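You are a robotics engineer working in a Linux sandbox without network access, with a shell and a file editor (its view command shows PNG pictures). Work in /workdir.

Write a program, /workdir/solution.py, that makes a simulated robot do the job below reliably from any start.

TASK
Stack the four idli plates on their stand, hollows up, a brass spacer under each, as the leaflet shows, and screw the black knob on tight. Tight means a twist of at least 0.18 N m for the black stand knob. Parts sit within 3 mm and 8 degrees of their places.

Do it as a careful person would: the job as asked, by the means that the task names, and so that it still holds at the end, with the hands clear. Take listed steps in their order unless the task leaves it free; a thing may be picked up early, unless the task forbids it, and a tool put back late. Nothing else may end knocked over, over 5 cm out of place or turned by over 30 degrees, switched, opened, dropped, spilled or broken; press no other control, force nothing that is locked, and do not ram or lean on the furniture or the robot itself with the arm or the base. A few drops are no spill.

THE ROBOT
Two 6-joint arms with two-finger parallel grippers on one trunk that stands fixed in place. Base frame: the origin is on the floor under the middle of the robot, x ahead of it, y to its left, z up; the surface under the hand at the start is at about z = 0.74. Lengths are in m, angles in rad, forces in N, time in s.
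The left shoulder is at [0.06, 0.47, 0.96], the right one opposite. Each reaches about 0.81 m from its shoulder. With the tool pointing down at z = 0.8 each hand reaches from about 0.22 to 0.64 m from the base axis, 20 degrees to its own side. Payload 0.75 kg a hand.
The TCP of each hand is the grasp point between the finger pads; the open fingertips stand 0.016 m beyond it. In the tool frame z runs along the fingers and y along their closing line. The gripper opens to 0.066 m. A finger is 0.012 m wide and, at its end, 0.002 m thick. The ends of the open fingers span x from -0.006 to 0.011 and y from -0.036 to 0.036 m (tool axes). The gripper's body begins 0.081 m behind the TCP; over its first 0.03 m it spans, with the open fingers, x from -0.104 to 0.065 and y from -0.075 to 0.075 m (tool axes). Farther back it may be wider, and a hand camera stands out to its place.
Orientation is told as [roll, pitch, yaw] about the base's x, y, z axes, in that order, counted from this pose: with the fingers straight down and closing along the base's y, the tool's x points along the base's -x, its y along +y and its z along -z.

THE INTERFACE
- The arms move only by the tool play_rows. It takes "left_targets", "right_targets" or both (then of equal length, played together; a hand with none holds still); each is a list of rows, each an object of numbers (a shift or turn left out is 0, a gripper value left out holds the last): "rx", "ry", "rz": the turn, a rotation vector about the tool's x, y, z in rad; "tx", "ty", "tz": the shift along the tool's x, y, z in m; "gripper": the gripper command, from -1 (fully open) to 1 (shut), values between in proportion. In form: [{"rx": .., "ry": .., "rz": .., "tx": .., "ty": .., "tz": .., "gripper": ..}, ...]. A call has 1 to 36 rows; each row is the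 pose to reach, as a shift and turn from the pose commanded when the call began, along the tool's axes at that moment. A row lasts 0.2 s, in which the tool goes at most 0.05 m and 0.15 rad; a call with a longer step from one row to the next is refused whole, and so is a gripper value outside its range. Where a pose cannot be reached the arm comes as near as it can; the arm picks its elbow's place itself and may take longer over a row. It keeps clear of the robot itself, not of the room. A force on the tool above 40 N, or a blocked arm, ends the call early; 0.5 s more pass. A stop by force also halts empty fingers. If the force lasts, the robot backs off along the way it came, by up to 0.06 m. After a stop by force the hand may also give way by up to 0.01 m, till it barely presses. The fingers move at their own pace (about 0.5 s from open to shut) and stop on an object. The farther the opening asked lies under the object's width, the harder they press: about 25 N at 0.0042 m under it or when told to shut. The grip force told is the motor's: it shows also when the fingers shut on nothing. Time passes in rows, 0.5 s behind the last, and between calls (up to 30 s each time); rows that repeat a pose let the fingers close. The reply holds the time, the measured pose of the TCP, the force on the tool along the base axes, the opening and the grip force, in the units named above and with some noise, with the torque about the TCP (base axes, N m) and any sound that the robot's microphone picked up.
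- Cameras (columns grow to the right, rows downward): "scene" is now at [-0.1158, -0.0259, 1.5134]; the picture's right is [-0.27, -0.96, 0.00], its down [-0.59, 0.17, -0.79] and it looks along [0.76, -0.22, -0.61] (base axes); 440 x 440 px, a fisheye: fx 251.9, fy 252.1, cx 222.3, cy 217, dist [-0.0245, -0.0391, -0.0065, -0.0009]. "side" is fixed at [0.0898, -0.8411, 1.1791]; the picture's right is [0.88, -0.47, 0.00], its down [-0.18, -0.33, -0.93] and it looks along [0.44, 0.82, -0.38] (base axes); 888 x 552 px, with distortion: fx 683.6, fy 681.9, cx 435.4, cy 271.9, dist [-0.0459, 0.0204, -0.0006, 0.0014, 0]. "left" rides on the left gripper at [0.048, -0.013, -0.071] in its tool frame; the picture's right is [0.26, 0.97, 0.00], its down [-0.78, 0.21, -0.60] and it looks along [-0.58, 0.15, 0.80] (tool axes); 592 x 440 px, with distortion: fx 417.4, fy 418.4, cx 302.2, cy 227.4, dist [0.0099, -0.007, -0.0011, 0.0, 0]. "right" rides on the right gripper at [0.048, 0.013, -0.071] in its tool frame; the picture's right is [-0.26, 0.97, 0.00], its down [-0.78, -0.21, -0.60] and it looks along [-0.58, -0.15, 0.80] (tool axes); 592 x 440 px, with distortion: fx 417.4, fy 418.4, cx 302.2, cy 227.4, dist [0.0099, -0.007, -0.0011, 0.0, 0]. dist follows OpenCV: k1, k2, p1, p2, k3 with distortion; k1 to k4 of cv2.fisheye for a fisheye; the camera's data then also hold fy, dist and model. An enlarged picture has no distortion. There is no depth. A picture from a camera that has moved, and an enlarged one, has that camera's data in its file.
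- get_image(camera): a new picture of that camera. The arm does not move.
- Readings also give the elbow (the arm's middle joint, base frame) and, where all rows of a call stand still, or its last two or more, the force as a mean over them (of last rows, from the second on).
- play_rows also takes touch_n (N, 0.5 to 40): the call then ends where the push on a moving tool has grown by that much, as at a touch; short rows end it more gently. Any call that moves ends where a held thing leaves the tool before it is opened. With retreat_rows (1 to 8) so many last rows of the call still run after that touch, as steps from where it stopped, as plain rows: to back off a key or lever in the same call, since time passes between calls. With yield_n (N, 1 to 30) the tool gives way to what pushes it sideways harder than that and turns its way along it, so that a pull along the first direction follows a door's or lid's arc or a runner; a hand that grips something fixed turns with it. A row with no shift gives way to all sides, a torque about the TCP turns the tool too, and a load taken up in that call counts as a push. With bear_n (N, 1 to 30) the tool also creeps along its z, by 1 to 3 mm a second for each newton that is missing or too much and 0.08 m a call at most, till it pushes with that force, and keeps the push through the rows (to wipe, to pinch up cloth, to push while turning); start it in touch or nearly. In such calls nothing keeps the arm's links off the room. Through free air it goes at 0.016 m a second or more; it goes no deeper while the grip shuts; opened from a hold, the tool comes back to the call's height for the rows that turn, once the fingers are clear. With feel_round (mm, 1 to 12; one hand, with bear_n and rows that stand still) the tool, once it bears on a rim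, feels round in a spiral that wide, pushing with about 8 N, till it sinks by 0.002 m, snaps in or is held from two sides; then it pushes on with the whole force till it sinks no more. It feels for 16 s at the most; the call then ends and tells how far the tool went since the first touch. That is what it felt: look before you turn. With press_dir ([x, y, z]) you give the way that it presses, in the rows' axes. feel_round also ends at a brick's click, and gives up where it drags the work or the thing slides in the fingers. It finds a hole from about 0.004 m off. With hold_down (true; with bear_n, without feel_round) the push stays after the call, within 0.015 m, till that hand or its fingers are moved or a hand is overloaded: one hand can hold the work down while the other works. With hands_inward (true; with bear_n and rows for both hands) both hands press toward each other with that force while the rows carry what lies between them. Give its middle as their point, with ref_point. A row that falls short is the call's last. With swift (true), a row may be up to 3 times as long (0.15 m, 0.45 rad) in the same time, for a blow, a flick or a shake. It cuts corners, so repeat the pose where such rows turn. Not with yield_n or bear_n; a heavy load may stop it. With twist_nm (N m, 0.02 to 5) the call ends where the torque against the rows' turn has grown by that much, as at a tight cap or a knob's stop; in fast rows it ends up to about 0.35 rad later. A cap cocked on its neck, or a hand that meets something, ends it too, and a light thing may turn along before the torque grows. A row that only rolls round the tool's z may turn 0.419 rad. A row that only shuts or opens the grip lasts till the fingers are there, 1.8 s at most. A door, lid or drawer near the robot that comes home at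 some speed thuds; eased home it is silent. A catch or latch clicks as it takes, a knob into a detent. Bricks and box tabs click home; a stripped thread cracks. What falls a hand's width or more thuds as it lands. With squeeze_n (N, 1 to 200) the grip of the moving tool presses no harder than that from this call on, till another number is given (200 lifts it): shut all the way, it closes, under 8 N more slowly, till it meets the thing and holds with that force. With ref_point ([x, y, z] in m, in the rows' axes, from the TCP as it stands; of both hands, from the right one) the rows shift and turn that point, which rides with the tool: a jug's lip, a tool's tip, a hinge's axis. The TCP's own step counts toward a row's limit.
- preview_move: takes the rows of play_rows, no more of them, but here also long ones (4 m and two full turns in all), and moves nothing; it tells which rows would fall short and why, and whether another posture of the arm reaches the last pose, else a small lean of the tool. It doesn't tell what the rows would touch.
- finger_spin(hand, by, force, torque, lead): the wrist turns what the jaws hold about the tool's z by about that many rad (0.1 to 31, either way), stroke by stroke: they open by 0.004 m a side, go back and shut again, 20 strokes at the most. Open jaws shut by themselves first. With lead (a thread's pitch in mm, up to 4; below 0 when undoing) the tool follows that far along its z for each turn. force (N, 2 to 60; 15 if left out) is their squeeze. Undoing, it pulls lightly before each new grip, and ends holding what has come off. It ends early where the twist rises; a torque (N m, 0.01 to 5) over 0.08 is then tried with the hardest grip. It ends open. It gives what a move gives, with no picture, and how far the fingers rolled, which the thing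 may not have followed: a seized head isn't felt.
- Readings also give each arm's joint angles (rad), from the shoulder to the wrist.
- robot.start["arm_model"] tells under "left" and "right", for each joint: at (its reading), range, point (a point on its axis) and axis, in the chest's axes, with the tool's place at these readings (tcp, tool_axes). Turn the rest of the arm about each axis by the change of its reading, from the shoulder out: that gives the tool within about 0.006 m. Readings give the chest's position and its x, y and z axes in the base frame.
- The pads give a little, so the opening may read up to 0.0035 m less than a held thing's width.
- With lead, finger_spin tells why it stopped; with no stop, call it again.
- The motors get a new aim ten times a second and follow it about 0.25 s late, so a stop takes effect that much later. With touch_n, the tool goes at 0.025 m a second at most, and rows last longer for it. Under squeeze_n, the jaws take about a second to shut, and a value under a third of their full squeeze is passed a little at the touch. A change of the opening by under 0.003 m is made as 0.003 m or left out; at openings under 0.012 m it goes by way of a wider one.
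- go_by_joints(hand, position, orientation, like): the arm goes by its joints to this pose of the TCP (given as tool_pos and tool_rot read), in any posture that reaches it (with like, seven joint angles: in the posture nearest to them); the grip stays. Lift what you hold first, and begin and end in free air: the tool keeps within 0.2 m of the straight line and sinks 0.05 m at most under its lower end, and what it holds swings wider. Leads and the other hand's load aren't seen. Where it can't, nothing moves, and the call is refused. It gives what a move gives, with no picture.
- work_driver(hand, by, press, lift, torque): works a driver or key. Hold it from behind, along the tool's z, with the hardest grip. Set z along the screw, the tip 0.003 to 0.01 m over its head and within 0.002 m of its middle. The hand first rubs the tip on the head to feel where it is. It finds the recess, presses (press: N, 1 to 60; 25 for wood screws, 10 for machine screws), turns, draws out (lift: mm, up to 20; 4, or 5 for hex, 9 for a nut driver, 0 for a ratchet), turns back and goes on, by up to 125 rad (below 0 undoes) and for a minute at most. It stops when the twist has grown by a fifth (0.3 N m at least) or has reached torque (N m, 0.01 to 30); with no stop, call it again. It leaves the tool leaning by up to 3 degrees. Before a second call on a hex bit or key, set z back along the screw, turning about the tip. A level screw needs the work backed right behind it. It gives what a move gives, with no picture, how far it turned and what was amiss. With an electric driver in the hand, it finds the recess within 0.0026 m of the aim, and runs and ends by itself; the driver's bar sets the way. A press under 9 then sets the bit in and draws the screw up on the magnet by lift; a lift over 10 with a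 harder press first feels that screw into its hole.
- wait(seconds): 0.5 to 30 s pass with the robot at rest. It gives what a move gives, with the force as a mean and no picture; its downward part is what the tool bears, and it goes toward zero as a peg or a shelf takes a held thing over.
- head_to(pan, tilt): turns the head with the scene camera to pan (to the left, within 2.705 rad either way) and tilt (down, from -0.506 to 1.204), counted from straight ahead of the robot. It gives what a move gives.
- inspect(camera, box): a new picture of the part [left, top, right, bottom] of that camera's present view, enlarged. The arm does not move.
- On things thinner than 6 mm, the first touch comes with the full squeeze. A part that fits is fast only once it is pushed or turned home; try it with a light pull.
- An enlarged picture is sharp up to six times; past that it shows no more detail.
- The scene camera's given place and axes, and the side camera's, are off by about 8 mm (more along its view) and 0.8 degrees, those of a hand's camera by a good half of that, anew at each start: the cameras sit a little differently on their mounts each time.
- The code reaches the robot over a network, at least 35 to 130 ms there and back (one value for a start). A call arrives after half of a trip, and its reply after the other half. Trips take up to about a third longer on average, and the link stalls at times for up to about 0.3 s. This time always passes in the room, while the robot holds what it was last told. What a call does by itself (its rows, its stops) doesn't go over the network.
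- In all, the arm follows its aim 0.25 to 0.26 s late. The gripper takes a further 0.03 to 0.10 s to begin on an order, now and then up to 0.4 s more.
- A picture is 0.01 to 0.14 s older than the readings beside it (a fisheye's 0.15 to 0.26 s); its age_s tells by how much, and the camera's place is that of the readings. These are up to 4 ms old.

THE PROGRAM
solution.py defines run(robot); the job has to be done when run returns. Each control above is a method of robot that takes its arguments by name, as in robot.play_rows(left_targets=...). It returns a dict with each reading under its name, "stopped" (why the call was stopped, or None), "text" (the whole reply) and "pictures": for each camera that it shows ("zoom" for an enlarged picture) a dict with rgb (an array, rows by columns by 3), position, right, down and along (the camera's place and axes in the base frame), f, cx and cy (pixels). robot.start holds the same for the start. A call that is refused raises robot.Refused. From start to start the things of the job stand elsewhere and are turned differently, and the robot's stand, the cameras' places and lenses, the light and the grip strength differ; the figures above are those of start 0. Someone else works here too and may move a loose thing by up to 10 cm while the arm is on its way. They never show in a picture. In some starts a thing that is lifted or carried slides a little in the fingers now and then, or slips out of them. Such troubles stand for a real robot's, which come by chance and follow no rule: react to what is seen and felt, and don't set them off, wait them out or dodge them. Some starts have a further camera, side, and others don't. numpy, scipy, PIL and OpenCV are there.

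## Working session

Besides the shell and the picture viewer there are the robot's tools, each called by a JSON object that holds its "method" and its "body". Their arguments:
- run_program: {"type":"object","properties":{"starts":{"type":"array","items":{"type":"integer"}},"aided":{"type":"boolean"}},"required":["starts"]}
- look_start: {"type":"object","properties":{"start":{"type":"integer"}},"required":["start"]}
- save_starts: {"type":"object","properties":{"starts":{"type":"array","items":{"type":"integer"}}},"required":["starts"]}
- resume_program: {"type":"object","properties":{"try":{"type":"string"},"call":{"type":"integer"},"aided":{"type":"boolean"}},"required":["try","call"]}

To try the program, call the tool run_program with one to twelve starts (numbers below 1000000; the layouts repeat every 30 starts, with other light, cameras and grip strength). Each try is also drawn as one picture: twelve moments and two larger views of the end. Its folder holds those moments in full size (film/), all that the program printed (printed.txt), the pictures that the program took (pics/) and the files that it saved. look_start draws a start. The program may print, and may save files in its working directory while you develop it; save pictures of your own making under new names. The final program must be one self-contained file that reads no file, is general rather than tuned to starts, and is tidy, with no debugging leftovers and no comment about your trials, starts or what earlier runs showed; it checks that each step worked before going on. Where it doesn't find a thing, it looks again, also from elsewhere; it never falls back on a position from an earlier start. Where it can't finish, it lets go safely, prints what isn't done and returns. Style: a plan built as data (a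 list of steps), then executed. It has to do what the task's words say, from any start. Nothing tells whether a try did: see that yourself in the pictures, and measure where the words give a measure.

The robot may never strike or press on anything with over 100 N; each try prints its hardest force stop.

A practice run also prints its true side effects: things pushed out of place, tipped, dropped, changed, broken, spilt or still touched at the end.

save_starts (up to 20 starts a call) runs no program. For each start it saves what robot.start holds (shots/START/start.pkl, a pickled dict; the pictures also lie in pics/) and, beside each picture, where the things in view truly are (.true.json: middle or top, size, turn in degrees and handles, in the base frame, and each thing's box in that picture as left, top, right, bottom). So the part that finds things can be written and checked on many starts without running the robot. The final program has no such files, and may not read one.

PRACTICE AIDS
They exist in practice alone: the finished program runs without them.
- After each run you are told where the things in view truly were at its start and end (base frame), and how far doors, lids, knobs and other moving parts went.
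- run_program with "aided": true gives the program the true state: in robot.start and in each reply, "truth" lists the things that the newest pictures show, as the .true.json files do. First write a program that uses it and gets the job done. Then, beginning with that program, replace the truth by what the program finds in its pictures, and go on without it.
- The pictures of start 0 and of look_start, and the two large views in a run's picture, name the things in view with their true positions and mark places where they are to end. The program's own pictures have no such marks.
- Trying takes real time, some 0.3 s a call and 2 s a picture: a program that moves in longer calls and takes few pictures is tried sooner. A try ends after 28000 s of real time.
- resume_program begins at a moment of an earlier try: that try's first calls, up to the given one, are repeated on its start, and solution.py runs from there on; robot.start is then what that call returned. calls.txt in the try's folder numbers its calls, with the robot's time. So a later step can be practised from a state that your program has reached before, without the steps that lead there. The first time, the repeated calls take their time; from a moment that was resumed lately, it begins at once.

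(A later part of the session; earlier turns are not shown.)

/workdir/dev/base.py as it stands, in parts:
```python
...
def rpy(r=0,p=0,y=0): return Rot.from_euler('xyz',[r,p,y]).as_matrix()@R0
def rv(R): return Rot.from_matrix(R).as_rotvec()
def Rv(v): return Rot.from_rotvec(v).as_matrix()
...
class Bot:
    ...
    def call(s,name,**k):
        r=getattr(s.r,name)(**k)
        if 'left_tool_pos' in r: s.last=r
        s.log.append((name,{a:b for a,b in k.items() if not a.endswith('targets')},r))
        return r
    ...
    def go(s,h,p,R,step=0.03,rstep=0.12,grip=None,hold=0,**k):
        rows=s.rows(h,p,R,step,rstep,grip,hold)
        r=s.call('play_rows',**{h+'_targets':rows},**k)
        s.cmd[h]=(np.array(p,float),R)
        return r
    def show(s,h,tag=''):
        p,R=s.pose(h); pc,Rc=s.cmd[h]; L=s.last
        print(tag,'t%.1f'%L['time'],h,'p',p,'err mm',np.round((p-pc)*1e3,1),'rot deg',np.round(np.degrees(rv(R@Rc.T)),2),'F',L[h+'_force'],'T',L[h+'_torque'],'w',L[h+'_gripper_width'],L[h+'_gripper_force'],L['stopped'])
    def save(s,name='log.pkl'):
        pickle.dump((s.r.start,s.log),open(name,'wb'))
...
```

View /tmp/m.png

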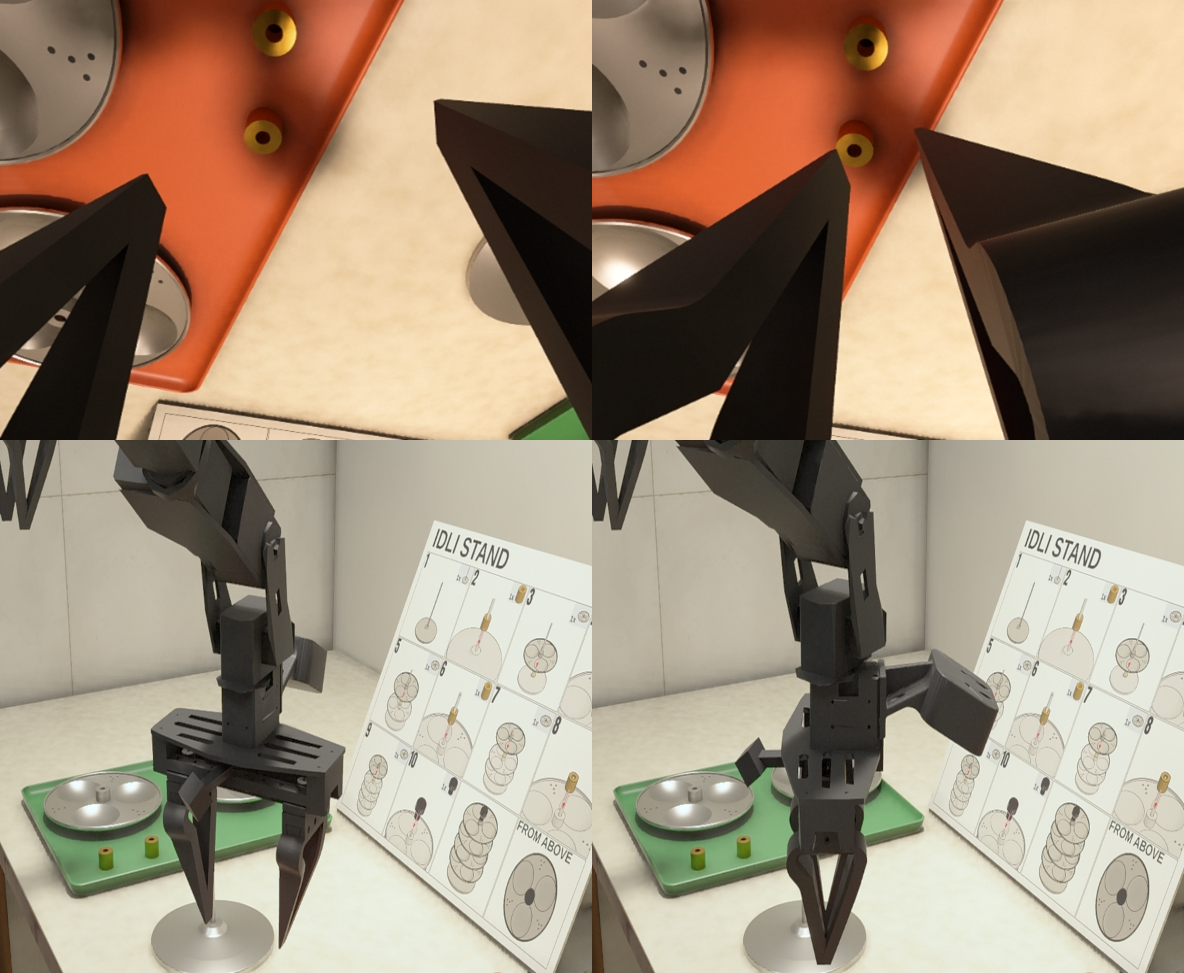

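```bash
cd /workdir; python3 -c "
import cv2,numpy as np,pickle
ims=[];sd=[]
for s in [1,3,4,5,7,8,11,13,15,18,19,12]:
    d=pickle.load(open(f'shots/{s}/start.pkl','rb'))
    p=d['pictures']
    im=p['scene']['rgb'][:,:,::-1]
    print(s,im.shape,{k:(np.round(v,3) if k in('position',) else v) for k,v in p['scene'].items() if k in('position','f','cx','cy')},d['head pan, tilt'],p['left']['rgb'].shape,p['left']['f'],p['right']['f'],p['left']['dist'])
    a=cv2.resize(im[130:360,20:420],(400,230)).copy(); cv2.putText(a,str(s),(5,20),0,0.7,(0,255,255),2); ims.append(a)
cv2.imwrite('/tmp/m.png',np.vstack([np.hstack(ims[i*3:i*3+3]) for i in range(4)]))"
```

```text
1 (440, 440, 3) {'position': array([-0.111, -0.018,  1.521]), 'f': 251.9, 'cx': 222.3, 'cy': 217.0} [-0.185, 0.574] (440, 592, 3) 417.4 417.4 [ 0.0099 -0.007  -0.0011  0.      0.    ]
3 (440, 440, 3) {'position': array([-0.12 ,  0.036,  1.513]), 'f': 251.9, 'cx': 222.3, 'cy': 217.0} [0.394, 0.658] (440, 592, 3) 417.4 417.4 [ 0.0099 -0.007  -0.0011  0.      0.    ]
4 (440, 440, 3) {'position': array([-0.135, -0.041,  1.493]), 'f': 251.9, 'cx': 222.3, 'cy': 217.0} [-0.522, 0.883] (440, 592, 3) 417.4 417.4 [ 0.0099 -0.007  -0.0011  0.      0.    ]
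5 (440, 440, 3) {'position': array([-0.128,  0.017,  1.49 ]), 'f': 251.9, 'cx': 222.3, 'cy': 217.0} [0.215, 0.927] (440, 592, 3) 417.4 417.4 [ 0.0099 -0.007  -0.0011  0.      0.    ]
7 (440, 440, 3) {'position': array([-0.137, -0.039,  1.49 ]), 'f': 251.9, 'cx': 222.3, 'cy': 217.0} [-0.511, 0.927] (440, 592, 3) 417.4 417.4 [ 0.0099 -0.007  -0.0011  0.      0.    ]
8 (440, 440, 3) {'position': array([-0.121, -0.01 ,  1.499]), 'f': 251.9, 'cx': 222.3, 'cy': 217.0} [-0.113, 0.819] (440, 592, 3) 417.4 417.4 [ 0.0099 -0.007  -0.0011  0.      0.    ]
11 (440, 440, 3) {'position': array([-0.151,  0.021,  1.47 ]), 'f': 251.9, 'cx': 222.3, 'cy': 217.0} [0.363, 1.201] (440, 592, 3) 417.4 417.4 [ 0.0099 -0.007  -0.0011  0.      0.    ]
13 (440, 440, 3) {'position': array([-0.147, -0.023,  1.474]), 'f': 251.9, 'cx': 222.3, 'cy': 217.0} [-0.363, 1.15] (440, 592, 3) 417.4 417.4 [ 0.0099 -0.007  -0.0011  0.      0.    ]
15 (440, 440, 3) {'position': array([-0.128, -0.002,  1.488]), 'f': 251.9, 'cx': 222.3, 'cy': 217.0} [-0.026, 0.953] (440, 592, 3) 417.4 417.4 [ 0.0099 -0.007  -0.0011  0.      0.    ]
18 (440, 440, 3) {'position': array([-0.153,  0.025,  1.47 ]), 'f': 251.9, 'cx': 222.3, 'cy': 217.0} [0.428, 1.201] (440, 592, 3) 417.4 417.4 [ 0.0099 -0.007  -0.0011  0.      0.    ]
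19 (440, 440, 3) {'position': array([-0.134, -0.004,  1.481]), 'f': 251.9, 'cx': 222.3, 'cy': 217.0} [-0.051, 1.035] (440, 592, 3) 417.4 417.4 [ 0.0099 -0.007  -0.0011  0.      0.    ]
12 (440, 440, 3) {'position': array([-0.129, -0.039,  1.499]), 'f': 251.9, 'cx': 222.3, 'cy': 217.0} [-0.468, 0.812] (440, 592, 3) 417.4 417.4 [ 0.0099 -0.007  -0.0011  0.      0.    ]
```

View /tmp/m.png

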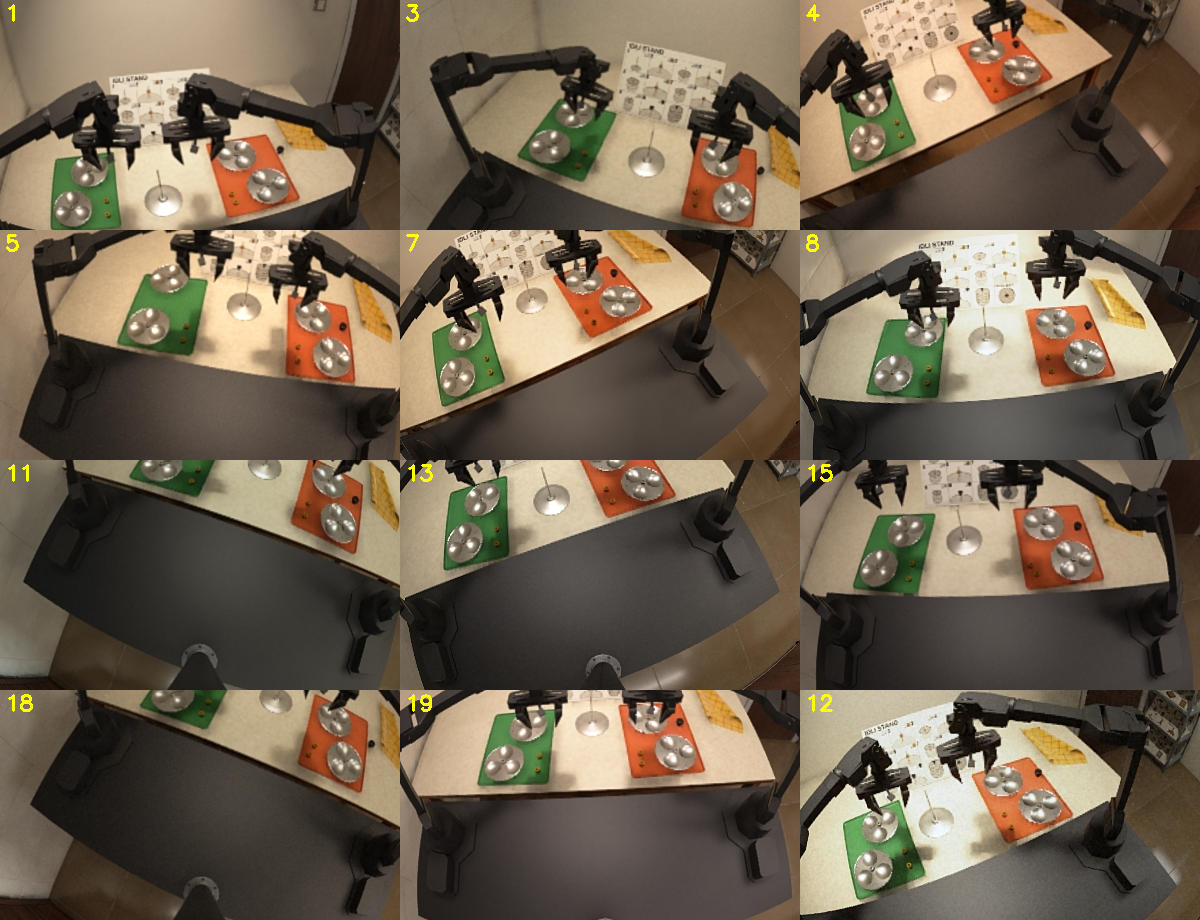

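```bash
cd /workdir/dev; cat > kin.py <<'EOF'
JOINTS = [0, 1, 3, 4, 5, 6]
def Rax(a, t):
    x, y, z = a
    K = np.array([[0, -z, y], [z, 0, -x], [-y, x, 0]])
    return np.eye(3) + math.sin(t) * K + (1 - math.cos(t)) * K @ K
class Kin:
    def __init__(s, start, h):
        m = start['arm_model'][h]
        c = np.array([0,0,0.96])
        s.at = np.array(m['at'])[JOINTS]
        s.range = np.array(m['range'])[JOINTS]
        s.point = np.array(m['point'])[JOINTS] + c
        a = np.array(m['axis'])[JOINTS]
        s.axis = a / np.linalg.norm(a, axis=1)[:, None]
        s.tcp = np.array(m['tcp']) + c
        s.R = Rot.from_matrix(np.array(m['tool_axes']).T).as_matrix()
    def fk(s, q):
        R, t = np.eye(3), np.zeros(3)
        P, A = [], []
        for j in range(6):
            P.append(R @ s.point[j] + t); A.append(R @ s.axis[j])
            Rj = Rax(s.axis[j], q[j] - s.at[j])
            t = t + R @ (s.point[j] - Rj @ s.point[j]); R = R @ Rj
        p = R @ s.tcp + t
        A = np.array(A)
        J = np.vstack([np.cross(A, p - np.array(P)).T, A.T])
        return p, R @ s.R, J
    def ik(s, p, R, q):
        q = np.array(q, float)
        for _ in range(60):
            p1, R1, J = s.fk(q)
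            e = np.r_[p - p1, rv(R @ R1.T)]
            if np.abs(e).max() < 1e-6: break
            d = np.linalg.solve(J.T @ J + 1e-5 * np.eye(6), J.T @ e)
            q = np.clip(q + d * min(1, 0.4 / np.abs(d).max()), s.range[:, 0], s.range[:, 1])
        return q, np.abs(e).max()
SH={'left':np.array([0.06,0.47,0.96]),'right':np.array([0.06,-0.47,0.96])}
def heading(h,p): return math.atan2(p[1]-SH[h][1],p[0]-SH[h][0])
EOF
cat > /tmp/t.py <<'EOF'
exec(open('/workdir/dev/base.py').read());exec(open('/workdir/dev/kin.py').read())
import json,glob
st,log=pickle.load(open('/workdir/runs/004_start0/log.pkl','rb'))
K=Kin(st,'right')
for n,k,r in log[:50:6]+log[-2:]:
    if 'right_tool_pos' in r:
        q=np.array(r['right_joint angles'])[JOINTS]; p,R,J=K.fk(q); print(q,(p-r['right_tool_pos'])*1e3,np.degrees(rv(R@rpy(*r['right_tool_rot']).T)))
for s in range(20):
    T={}
    for f in glob.glob(f'/workdir/shots/{s}/pics/*.true.json'):
        for t in json.load(open(f))['things']: T[t['name']]=t
    f=np.array(T['idli stand foot']['centre'])
    print(s,f[:2],'L%.3f R%.3f'%(np.hypot(*(f-SH['left'])[:2]),np.hypot(*(f-SH['right'])[:2])),[(T[k]['centre'][:2],T[k]['yaw']) for k in sorted(T) if 'tray' in k or 'leaf' in k], T.get('idli stand leaflet',{}).get('size'),T.get('idli stand leaflet',{}).get('foot_top_z'))
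EOF
python3 /tmp/t.py
```

```text
[0.621 0.307 1.799 0.003 1.018 0.021] [ 0.5564 -0.2375  0.4444] [ 0.0251 -0.1311 -0.0869]
[0.62  0.312 1.801 0.003 1.016 0.017] [ 0.4939 -0.1995  0.4861] [ 0.0327 -0.0575  0.0284]
[0.614 0.318 1.798 0.005 1.018 0.01 ] [-0.0712 -0.0386 -0.5904] [-0.0054  0.0554  0.0261]
[0.625 0.318 1.806 0.005 1.014 0.023] [-0.0497 -0.1887 -0.542 ] [ 0.0391  0.0897 -0.032 ]
[0.63  0.318 1.801 0.005 1.018 0.026] [ 0.0486 -0.1646 -0.2628] [-0.0861  0.0745 -0.0316]
[0.625 0.316 1.805 0.005 1.019 0.023] [-0.225  -0.1562 -0.176 ] [-0.0251 -0.0235 -0.0312]
[0.625 0.314 1.805 0.005 1.021 0.021] [-0.0043  0.3158  0.2351] [-0.0247 -0.0239  0.0266]
[0.529 0.08  2.044 0.01  1.023 1.005] [-0.2539 -0.2224 -0.384 ] [-0.0704  0.1284 -0.0076]
0 [0.461 0.003] L0.616 R0.620 [([0.528, 0.285], -91.0), ([0.51, -0.334], -92.0)] None None
1 [0.356 0.02 ] L0.539 R0.572 [([0.416, 0.327], -84.0), ([0.42, -0.32], -90.0)] None None
2 [0.358 0.027] L0.534 R0.579 [([0.409, 0.29], -91.0), ([0.732, -0.093], -91.0), ([0.417, -0.307], -89.0)] [0.42, 0.193, 0.265] [0.74, 1.005]
3 [0.425 0.085] L0.531 R0.664 [([0.433, 0.402], -89.0), ([0.73, 0.08], -90.0), ([0.42, -0.22], -90.0)] [0.42, 0.193, 0.265] [0.74, 1.005]
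4 [ 0.52  -0.128] L0.754 R0.573 [([0.504, 0.178], -89.0), ([0.513, -0.411], -92.0)] None None
5 [ 0.498 -0.015] L0.654 R0.632 [([0.416, 0.278], -88.0), ([0.731, -0.027], -93.0), ([0.409, -0.325], -91.0)] [0.42, 0.193, 0.265] [0.74, 1.005]
6 [0.519 0.027] L0.638 R0.677 [([0.559, -0.264], -85.0)] None None
7 [ 0.569 -0.094] L0.760 R0.633 [([0.45, 0.246], -90.0), ([0.467, -0.359], -89.0)] None None
8 [ 0.465 -0.01 ] L0.628 R0.613 [([0.418, 0.292], -93.0), ([0.729, 0.041], -89.0), ([0.42, -0.32], -90.0)] [0.42, 0.193, 0.265] [0.74, 1.005]
9 [0.401 0.101] L0.502 R0.665 [([0.42, 0.375], -92.0), ([0.733, 0.045], -90.0), ([0.42, -0.27], -90.0)] [0.42, 0.193, 0.265] [0.74, 1.005]
10 [ 0.475 -0.063] L0.676 R0.581 [([0.434, 0.254], -91.0), ([0.732, -0.026], -89.0), ([0.421, -0.324], -88.0)] [0.42, 0.193, 0.265] [0.74, 1.005]
11 [0.521 0.006] L0.654 R0.663 [([0.454, 0.331], -89.0), ([0.47, -0.288], -94.0)] None None
12 [ 0.438 -0.038] L0.633 R0.574 [([0.417, 0.206], -87.0), ([0.734, -0.066], -91.0), ([0.412, -0.374], -92.0)] [0.42, 0.193, 0.265] [0.74, 1.005]
13 [ 0.393 -0.025] L0.597 R0.556 [([0.422, 0.281], -98.0), ([0.42, -0.32], -90.0)] None None
14 [ 0.419 -0.101] L0.674 R0.515 [([0.454, 0.261], -92.0), ([0.463, -0.376], -92.0)] None None
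15 [0.447 0.126] L0.518 R0.711 [([0.41, 0.4], -93.0), ([0.727, 0.099], -89.0), ([0.418, -0.214], -86.0)] [0.42, 0.193, 0.265] [0.74, 1.005]
16 [0.489 0.042] L0.606 R0.668 [([0.411, 0.306], -93.0), ([0.729, -0.036], -91.0), ([0.42, -0.32], -90.0)] [0.42, 0.193, 0.265] [0.74, 1.005]
17 [0.462 0.01 ] L0.611 R0.626 [([0.455, 0.286], -90.0), ([0.47, -0.27], -90.0)] None None
18 [0.534 0.015] L0.657 R0.678 [([0.454, 0.341], -89.0), ([0.78, 0.03], -90.0), ([0.47, -0.27], -90.0)] [0.42, 0.193, 0.265] [0.74, 1.005]
19 [0.549 0.01 ] L0.671 R0.685 [([0.457, 0.303], -91.0), ([0.467, -0.248], -88.0)] None None
```

```bash
cd /workdir/dev; cat >> kin.py <<'EOF'
def tilted(head,tilt): return rpy(0,-tilt,head)
CAM={'left':np.array([0.048,-0.013,-0.071]),'right':np.array([0.048,0.013,-0.071])}
def view_pose(h,target,head,elev,dist):
    """tool pose whose camera looks at target along azimuth head, elev below the horizontal"""
    al=np.array([-0.58,0.15 if h=='left' else -0.15,0.80]); al/=np.linalg.norm(al)
    from scipy.optimize import least_squares
    want=np.array([math.cos(elev)*math.cos(head),math.cos(elev)*math.sin(head),-math.sin(elev)])
    x=least_squares(lambda x:tilted(*x)@al-want,[head,0.93-elev]).x
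    R=tilted(*x)
    return np.array(target)-dist*want-R@CAM[h],R
EOF
cat > e2.py <<'EOF'
def run(robot):
    b=Bot(robot); D=math.radians
    foot=np.array([0.461,0.003,0.74]); pl=np.array([0.423,-0.373,0.755])
    def pic(h,box=None):
        if box is None: b.call('get_image',camera=h)
        else: b.call('inspect',camera=h,box=box)
    h='right'
    for hd,el,d in [(0.3,75,0.25),(0.3,53,0.25),(0.3,28,0.22),(1.0,55,0.2),(-0.4,55,0.2)]:
        p,R=view_pose(h,pl,hd,D(el),d); b.go(h,p,R); b.show(h); pic(h)
        if el in (75,28): pic(h,[148,100,444,320])
    kn=np.array([0.575,-0.446,0.758])
    p,R=view_pose(h,kn,0.05,D(30),0.16); b.go(h,p+[0,0,0.05],R); b.go(h,p,R); b.show(h); pic(h); pic(h,[222,160,382,280])
    b.go(h,p+[0,0,0.1],R)
    p,R=view_pose(h,foot+[0,0,0.1],D(80),D(20),0.3); b.go(h,p,R); b.show(h); pic(h)
    h='left'
    hd=heading(h,foot)
    p,R=view_pose(h,foot+[0,0,0.1],hd,D(20),0.3); b.go(h,p,R); b.show(h); pic(h); pic(h,[185,250,419,424]); pic(h,[252,40,352,114])
    R=tilted(hd,D(40)); g=foot+[0,0,0.15]
    b.go(h,g-R[:,2]*0.08,R); pic(h)
    b.go(h,g-R[:,2]*0.004,R,step=0.015); b.show(h); pic(h); pic('right')
    b.go(h,g-R[:,2]*0.004,R,grip=1,hold=3); b.show(h); pic(h); pic('right')
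    b.go(h,g+[0,0,0.025],R,step=0.01); b.show(h); pic('right')
    g2=g+[-0.06,-0.04,0]
    b.go(h,g2+[0,0,0.025],R,step=0.01); b.show(h)
    b.go(h,g2+[0,0,0.003],R,step=0.005); b.show(h); pic('right')
    b.go(h,g2+[0,0,0.003],R,grip=-1,hold=3); b.show(h)
    b.go(h,g2-R[:,2]*0.08,R); pic('right')
    b.save()
EOF
cat base.py kin.py e2.py > ../solution.py
```

```text
(no output)
```

{"method": "run_program", "body": {"starts": [0], "aided": true}}

```text
start 0: the program ran to its end; ended at 38 s after 39 calls; force stops 0; side effects: none; picture: runs/005_start0/film.png
truly, at the start (base frame, m): idli stand foot middle [0.461, 0.003, 0.83], turned 43.0 degrees; brass spacer middle [0.402, 0.192, 0.751], turned -91.0 degrees; idli plate middle [0.443, 0.329, 0.755], turned -91.0 degrees; brass spacer middle [0.389, -0.234, 0.751], turned -92.0 degrees; idli plate middle [0.423, -0.373, 0.755], turned -67.0 degrees; brass spacer middle [0.462, 0.192, 0.751], turned -91.0 degrees; idli plate middle [0.636, 0.313, 0.755], turned -178.0 degrees; brass spacer middle [0.436, -0.224, 0.751], turned 87.0 degrees; idli plate middle [0.6, -0.308, 0.755], turned -17.0 degrees; black stand knob middle [0.575, -0.446, 0.758], turned 173.0 degrees; green drying tray middle [0.528, 0.285, 0.746], turned -91.0 degrees; orange drying tray middle [0.51, -0.334, 0.746], turned -92.0 degrees
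truly, at the end (base frame, m): idli stand foot middle [0.408, -0.038, 0.83], turned 45.0 degrees; brass spacer middle [0.402, 0.192, 0.751], turned -91.0 degrees; idli plate middle [0.443, 0.329, 0.755], turned -91.0 degrees; brass spacer middle [0.389, -0.234, 0.751], turned -92.0 degrees; idli plate middle [0.423, -0.373, 0.755], turned -67.0 degrees; brass spacer middle [0.462, 0.192, 0.751], turned -91.0 degrees; idli plate middle [0.636, 0.313, 0.755], turned -178.0 degrees; brass spacer middle [0.436, -0.224, 0.751], turned 87.0 degrees; idli plate middle [0.6, -0.308, 0.755], turned -17.0 degrees; black stand knob middle [0.575, -0.446, 0.758], turned 173.0 degrees; orange drying tray middle [0.51, -0.334, 0.746], turned -92.0 degrees; green drying tray middle [0.528, 0.285, 0.746], turned -91.0 degrees; idli stand leaflet middle [0.83, -0.02, 0.873], turned -90.0 degrees
 t2.9 right p [ 0.3807 -0.3831  0.9155] err mm [-0.2  4.6  3.3] rot deg [ 1.04 -0.47 -0.43] F [1.4, 0.8, 2.9] T [0.0, 0.13, -0.04] w 0.066 0.1 None
 t4.7 right p [ 0.3275 -0.4011  0.8819] err mm [ 0.4  2.1 -1.9] rot deg [0.35 0.63 0.4 ] F [5.4, 1.4, -2.4] T [-0.11, 0.08, 0.07] w 0.066 0.0 None
 t6.5 right p [ 0.3127 -0.4037  0.8232] err mm [3.4 4.7 8.1] rot deg [0.23 0.81 0.8 ] F [1.1, 0.0, 2.1] T [0.08, 0.1, 0.17] w 0.066 0.1 None
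 t8.9 right p [ 0.3862 -0.4263  0.848 ] err mm [-1.   3.6  1.7] rot deg [ 0.29  1.29 -0.32] F [-5.4, -1.1, 0.4] T [0.12, -0.14, -0.06] w 0.066 0.1 None
 t12.0 right p [ 0.3617 -0.3445  0.8479] err mm [0.9 2.9 1.6] rot deg [-0.1   1.46  0.49] F [2.4, 0.5, -0.4] T [-0.06, 0.16, 0.05] w 0.066 0.2 None
 t15.4 right p [ 0.5122 -0.4437  0.7943] err mm [2.  5.8 2. ] rot deg [0.26 0.96 0.54] F [1.1, 0.9, 2.4] T [-0.01, 0.16, 0.08] w 0.066 0.0 None
 t20.0 right p [ 0.4266 -0.1959  0.9093] err mm [ 0.4 -0.5 -1. ] rot deg [-0.67  1.5   0.14] F [-6.1, -3.0, -0.5] T [-0.05, -0.14, -0.09] w 0.066 0.1 None
 t22.8 left p [0.33   0.1529 0.9163] err mm [ 0.1 -3.   6. ] rot deg [-0.31 -0.46 -0.32] F [0.4, -0.3, 3.6] T [0.13, 0.07, -0.06] w 0.066 0.0 None
 t26.8 left p [0.4586 0.0072 0.8919] err mm [-0.7  2.2 -1.2] rot deg [ 0.57  0.49 -0.04] F [-4.8, 7.4, 0.8] T [0.16, 0.17, 0.01] w 0.066 0.1 None
 t29.1 left p [0.4574 0.0039 0.8927] err mm [-1.9 -1.1 -0.4] rot deg [ 0.62 -0.28 -0.84] F [-1.9, 2.0, 2.2] T [0.37, -0.03, 0.13] w 0.0062 24.9 None
 t30.5 left p [0.4606 0.0083 0.8961] err mm [ -0.4   5.3 -18.9] rot deg [ 1.98  0.86 -0.45] F [-2.7, 2.5, -6.9] T [-0.12, -0.34, -0.06] w 0.0056 24.4 None
 t32.8 left p [ 0.4025 -0.0347  0.8962] err mm [  1.5   2.3 -18.8] rot deg [ 1.94  0.29 -0.53] F [6.5, -9.4, -5.5] T [-0.14, -0.21, -0.06] w 0.0056 24.6 None
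 t34.4 left p [ 0.4026 -0.0377  0.8953] err mm [ 1.6 -0.7  2.3] rot deg [ 0.6  -0.7  -0.76] F [1.0, -1.4, 2.0] T [0.4, 0.07, 0.1] w 0.0056 25.2 None
 t36.3 left p [ 0.4015 -0.0375  0.8938] err mm [ 0.5 -0.5  0.8] rot deg [ 0.19 -0.12  0.03] F [-2.2, 3.6, 0.0] T [-0.18, -0.17, -0.05] w 0.066 0.0 None
```

```bash
cd /workdir/runs/005_start0; ls pics/*.png | tr '\n' ' '; cat > /workdir/dev/mont.py <<'EOF'
import sys,cv2,numpy as np
def mont(ims,cols=2,w=592,out='/tmp/m.png'):
    h=int(w*440/592); L=[]
    for im in ims:
        name=''
        if isinstance(im,str): name=im.split('/')[-1][:-4]; im=cv2.imread(im)
        s=min(w/im.shape[1],h/im.shape[0]); a=cv2.resize(im,None,fx=s,fy=s,interpolation=cv2.INTER_AREA if s<1 else cv2.INTER_CUBIC)
        c=np.zeros((h,w,3),np.uint8); c[:min(h,a.shape[0]),:min(w,a.shape[1])]=a[:h,:w]
        cv2.putText(c,name,(4,14),0,0.45,(255,255,0),1); L.append(c)
    while len(L)%cols: L.append(np.zeros((h,w,3),np.uint8))
    cv2.imwrite(out,np.vstack([np.hstack(L[i:i+cols]) for i in range(0,len(L),cols)]))
if __name__=='__main__': mont(sys.argv[3:],int(sys.argv[1]),int(sys.argv[2]))
EOF
python3 /workdir/dev/mont.py 3 480 $(ls pics/*.png | grep -v /000 | head -12)
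```

```text
pics/000_left.png pics/000_right.png pics/000_scene.png pics/000_side.png pics/002_right.png pics/003_zoom.png pics/005_right.png pics/008_right.png pics/009_zoom.png pics/011_right.png pics/014_right.png pics/017_right.png pics/018_zoom.png pics/022_right.png pics/024_left.png pics/025_zoom.png pics/026_zoom.png pics/028_left.png pics/031_left.png pics/032_right.png pics/034_left.png pics/035_right.png pics/037_right.png pics/041_right.png pics/044_right.png 
```

View /tmp/m.png

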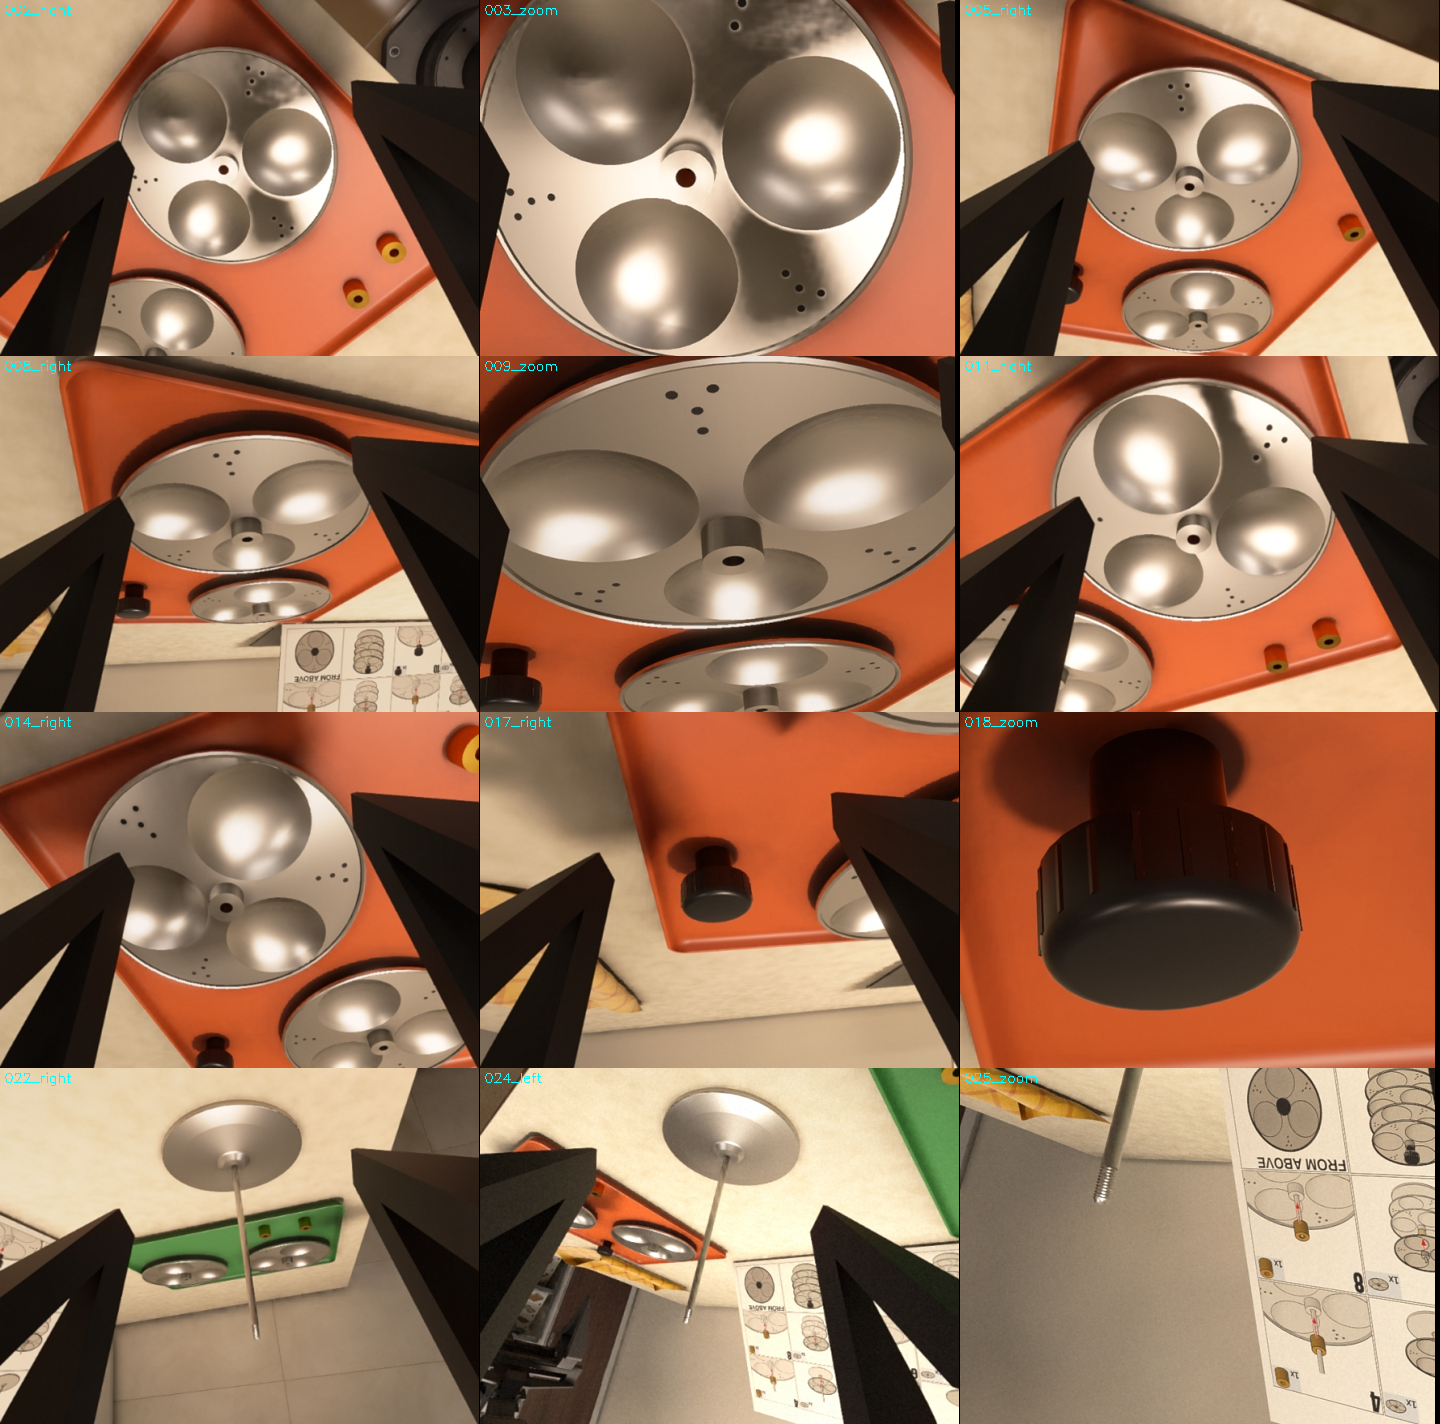

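```bash
cd /workdir/runs/005_start0; python3 /workdir/dev/mont.py 3 440 pics/026_zoom.png pics/031_left.png pics/032_right.png pics/034_left.png pics/035_right.png pics/037_right.png
```

```text
(no output)
```

View /tmp/m.png

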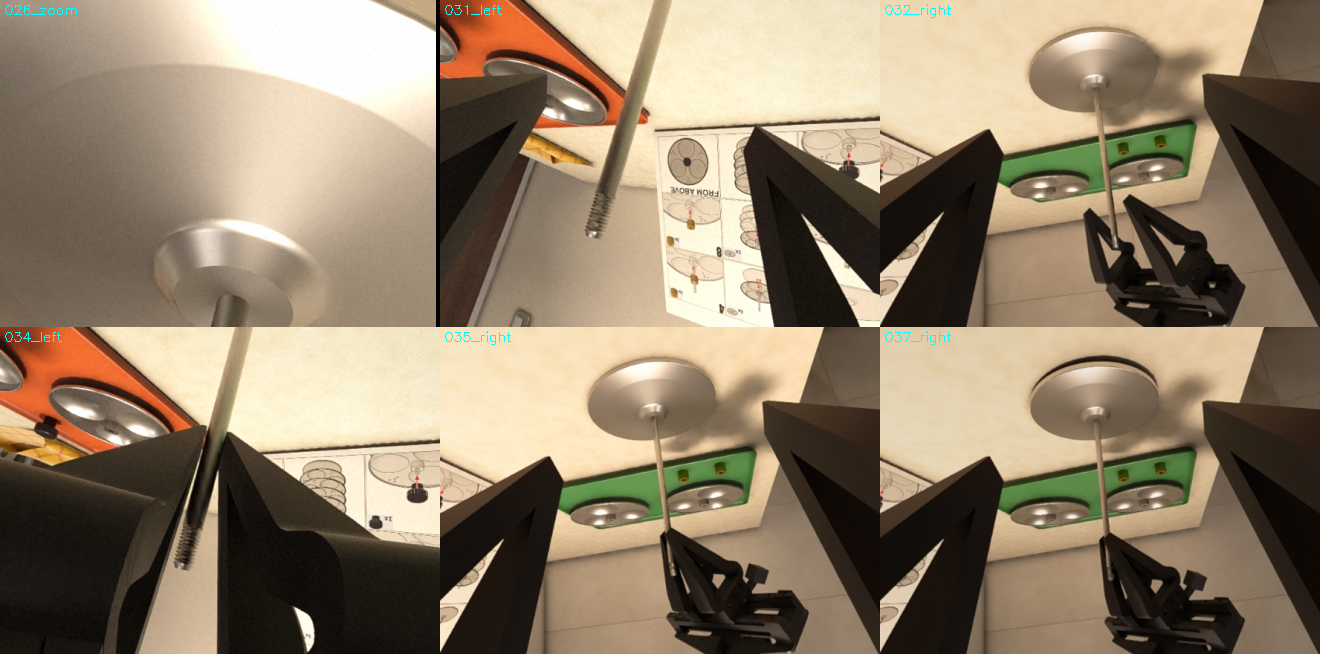

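```bash
cd /workdir/dev; cat > cam.py <<'EOF'
class Cam:
    def __init__(s, pic):
        s.rgb = np.asarray(pic['rgb'])
        s.h, s.w = s.rgb.shape[:2]
        s.pos = np.array(pic['position'], float)
        s.R = Rot.from_matrix(np.array([pic['right'], pic['down'], pic['along']], float).T).as_matrix()
        s.f = np.array([pic['f'], pic.get('fy', pic['f'])], float)
        s.c = np.array([pic['cx'], pic['cy']], float)
        s.dist = np.array(pic['dist'], float) if 'dist' in pic else None
        s.fisheye = pic.get('model') == 'fisheye'
    def project(s, P):
        Q = (np.asarray(P, float) - s.pos) @ s.R
        xy = Q[..., :2] / np.maximum(Q[..., 2:], 1e-3)
        if s.dist is not None:
            k = s.dist
            r2 = (xy ** 2).sum(-1, keepdims=True)
            if s.fisheye:
                r = np.sqrt(r2) + 1e-12
                t = np.arctan(r)
                xy = xy * t * (1 + k[0] * t**2 + k[1] * t**4 + k[2] * t**6 + k[3] * t**8) / r
            else:
                r2 = np.minimum(r2, 2.0)
                x, y = xy[..., :1], xy[..., 1:]
                xy = xy * (1 + k[0] * r2 + k[1] * r2**2) + np.concatenate(
                    [2 * k[2] * x * y + k[3] * (r2 + 2 * x * x), k[2] * (r2 + 2 * y * y) + 2 * k[3] * x * y], -1)
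        return xy * s.f + s.c
    def ray(s, uv):
        uv = np.asarray(uv, float)
        xy = (uv - s.c) / s.f
        if s.dist is not None:
            K = np.eye(3)
            und = cv2.fisheye.undistortPoints if s.fisheye else cv2.undistortPoints
            xy = und(xy.reshape(-1, 1, 2), K, s.dist).reshape(uv.shape)
        d = np.concatenate([xy, np.ones_like(xy[..., :1])], -1) @ s.R.T
        return d / np.linalg.norm(d, axis=-1, keepdims=True)
    def on_level(s, uv, z):
        d = s.ray(uv)
        return s.pos + d * ((z - s.pos[2]) / d[..., 2:])
EOF
cat > pre.py <<'EOF'
import sys,json,glob,os
for f in ('base','kin','cam'): exec(open(f'/workdir/dev/{f}.py').read())
sys.path.insert(0,'/workdir/dev')
from mont import mont
from scipy.optimize import least_squares
def load(path):
    d=json.load(open(path+'.json')); d['rgb']=cv2.imread(path+'.png')[:,:,::-1].copy(); return d
def draw(im,uv,col=(0,255,0),r=1,k=1):
    for u in np.reshape(uv,(-1,2)):
        if np.all(np.abs(u)<5000): cv2.circle(im,(int(round(((u[0]+0.5)*k-0.5)*16)),int(round(((u[1]+0.5)*k-0.5)*16))),int(r*16),col,-1,cv2.LINE_AA,4)
def circ(c,r,n=90):
    a=np.linspace(0,2*np.pi,n,endpoint=False); return np.array(c)+r*np.c_[np.cos(a),np.sin(a),0*a]
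EOF
cat > /tmp/t.py <<'EOF'
exec(open('/workdir/dev/pre.py').read())
R='/workdir/runs/005_start0/pics/'
ims=[]
for n in ['002_right','005_right','008_right','011_right','014_right','024_left']:
    c=Cam(load(R+n)); im=c.rgb[:,:,::-1].copy()
    draw(im,c.project(circ([0.423,-0.373,0.756],0.081))); draw(im,c.project([[0.423,-0.373,0.767]]),r=2)
    a=math.radians(-67); draw(im,c.project([[0.423+t*math.cos(a),-0.373+t*math.sin(a),0.755] for t in np.linspace(0,.08,10)]),(255,0,0))
    draw(im,c.project(circ([0.461,0.003,0.743],0.068))); draw(im,c.project([[0.461,0.003,0.92]]),r=2)
    ims.append(im)
mont(ims,3,440)
print(load(R+'003_zoom').keys(), open(R+'003_zoom.json').read())
EOF
python3 /tmp/t.py
```

```text
dict_keys(['position', 'right', 'down', 'along', 'f', 'cx', 'cy', 'age_s', 'rgb']) {"position": [0.3606, -0.39, 0.9995], "right": [-0.6205, 0.7785, -0.0946], "down": [0.7414, 0.6217, 0.2528], "along": [0.2556, 0.0867, -0.9629], "f": 835.7, "cx": 308.2, "cy": 256.5, "age_s": 0.048}
```

View /tmp/m.png

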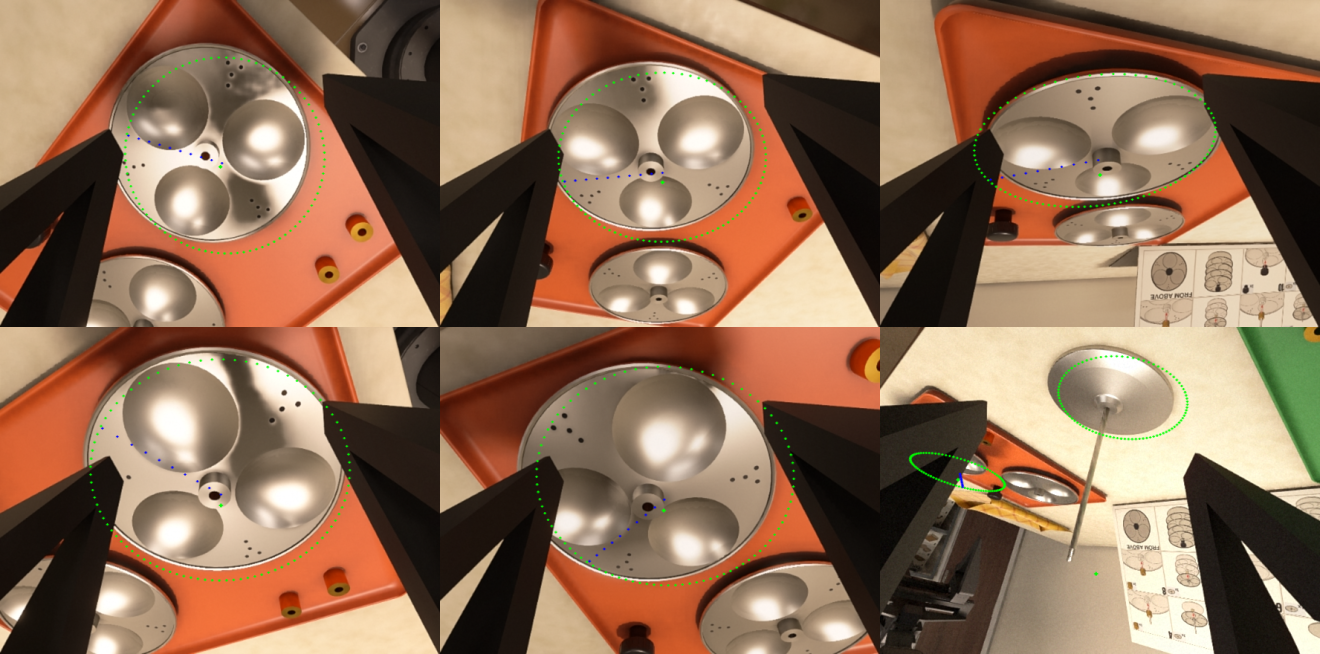

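```bash
cd /workdir/dev; cat > /tmp/t.py <<'EOF'
exec(open('/workdir/dev/pre.py').read())
R='/workdir/runs/005_start0/pics/'
def blobs(rgb,sig):
    g=np.log(cv2.cvtColor(rgb,cv2.COLOR_RGB2GRAY).astype(np.float32)+10)
    G=cv2.GaussianBlur(g,(0,0),sig)
    xx=cv2.Sobel(G,-1,2,0,ksize=1);yy=cv2.Sobel(G,-1,0,2,ksize=1);xy=cv2.Sobel(G,-1,1,1,ksize=3)/4
    lam=((xx+yy)/2-np.sqrt(((xx-yy)/2)**2+xy**2))*sig**2
    m=(lam==cv2.dilate(lam,np.ones((5,5))))&(lam>0.02); m[:2]=m[-2:]=False; m[:,:2]=m[:,-2:]=False
    y,x=np.nonzero(m); S=np.sqrt(np.maximum(xx*yy-xy**2,0))
    dx=(S[y,x+1]-S[y,x-1])/2/np.maximum(2*S[y,x]-S[y,x+1]-S[y,x-1],1e-6);dy=(S[y+1,x]-S[y-1,x])/2/np.maximum(2*S[y,x]-S[y+1,x]-S[y-1,x],1e-6)
    return np.c_[x+np.clip(dx,-1,1),y+np.clip(dy,-1,1)],lam[y,x]
def model(m):
    V=[]
    for k in range(3):
        a=k*2*np.pi/3; c,s=np.cos(a),np.sin(a)
        for r,t in((m[0],0),(m[1],0),(m[2],m[3]),(m[2],-m[3])): V.append([r*c-t*s,r*s+t*c,0])
    return np.array(V+[[0,0,m[4]]])
m=np.array([0.051,0.060,0.068,0.006,0.013])
names=['002_right','005_right','008_right','011_right','014_right','003_zoom','009_zoom']
hub=[(276,209),(283,231),(306,226),(289,226),(279,242),(256,221),(315,255)]
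cams=[Cam(load(R+n)) for n in names]; X=[];obs=[]
def P(x,m): return model(m)@Rv(x[3:6]).T+x[:3]
for c,hb,n in zip(cams,hub,names):
    z=2 if 'zoom' in n else 1
    B,_=blobs(c.rgb,1.8*z); H,_=blobs(c.rgb,3.5*z); hb=H[np.argmin(np.linalg.norm(H-hb,axis=1))]
    c0=c.on_level(hb,0.767)-[0,0,0.013]; best=None
    for yaw in np.radians(np.arange(0,120,2)):
        x=np.r_[c0,0,0,yaw]; d=np.linalg.norm(c.project(P(x,m))[:12,None]-B[None],axis=2).min(1); sc=np.minimum(d,12*z).sum()
        if best is None or sc<best[0]: best=(sc,x)
    x=best[1]
    for th in (14,9,6,4):
        D=np.linalg.norm(c.project(P(x,m))[:12,None]-B[None],axis=2); idx=np.nonzero(D.min(1)<th*z)[0]; uv=np.vstack([B[D.argmin(1)[idx]],hb]); idx=np.r_[idx,12]
        x=least_squares(lambda x:(c.project(P(x,m))[idx]-uv).ravel(),x,loss='soft_l1').x
    X.append(x);obs.append((idx,uv))
def res(v):
    m=np.r_[v[:2],0.068,v[2:4]]
    return np.concatenate([(c.project(P(v[4+6*i:10+6*i],m))[o[0]]-o[1]).ravel() for i,(c,o) in enumerate(zip(cams,obs))])
s=least_squares(res,np.r_[m[[0,1,3,4]],np.ravel(X)],loss='soft_l1',f_scale=0.3,x_scale='jac'); v=s.x; m=np.r_[v[:2],0.068,v[2:4]]
print(m*1e3,np.median(np.abs(s.fun)),[len(o[0]) for o in obs]); X=v[4:].reshape(-1,6)
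for x in X: print(x[:3],np.degrees(Rot.from_rotvec(x[3:]).as_euler('ZYX')))
pickle.dump((names,X,m),open('/tmp/plate.pkl','wb'))
ims=[]
for i in (5,6):
    c=cams[i];x=X[i]; im=cv2.resize(c.rgb[:,:,::-1],None,fx=1.25,fy=1.25,interpolation=cv2.INTER_CUBIC); W=lambda Q:c.project(np.array(Q)@Rv(x[3:]).T+x[:3])
    draw(im,W(model(m)),k=1.25); draw(im,W(circ([0,0,0],0.078,180)),k=1.25,r=.7);draw(im,W(circ([0,0,0.002],0.081,180)),(255,0,0),k=1.25,r=.7)
    draw(im,W(circ([0,0,m[4]],0.009,30)),k=1.25,r=.7);draw(im,W(circ([0,0,m[4]],0.0035,12)),k=1.25,r=.7);draw(im,W(circ([0,0,0],0.009,30)),(255,0,0),k=1.25,r=.7)
    draw(im,W(circ([-0.045,0,0],0.032,60)),(0,0,255),k=1.25,r=.7)
    ims.append(im)
mont(ims,2,740)
EOF
python3 /tmp/t.py
```

```text
[53.2242 61.0913 68.      4.9279 10.6493] 0.045481557128013606 [13, 13, 13, 9, 12, 9, 12]
[ 0.4216 -0.3879  0.7633] [80.535   2.8321  0.4131]
[ 0.4158 -0.3845  0.7559] [80.8951  1.8795  2.0883]
[ 0.4184 -0.3683  0.7537] [82.1493 -1.3046  2.4106]
[ 0.4215 -0.3817  0.7568] [80.8125  1.6173  2.0335]
[ 0.4151 -0.3806  0.7587] [81.0261  1.7561  1.7646]
[ 0.4217 -0.3878  0.763 ] [80.6406  2.3963 -0.0125]
[ 0.4182 -0.3681  0.7539] [82.1942 -1.2838  2.3827]
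```

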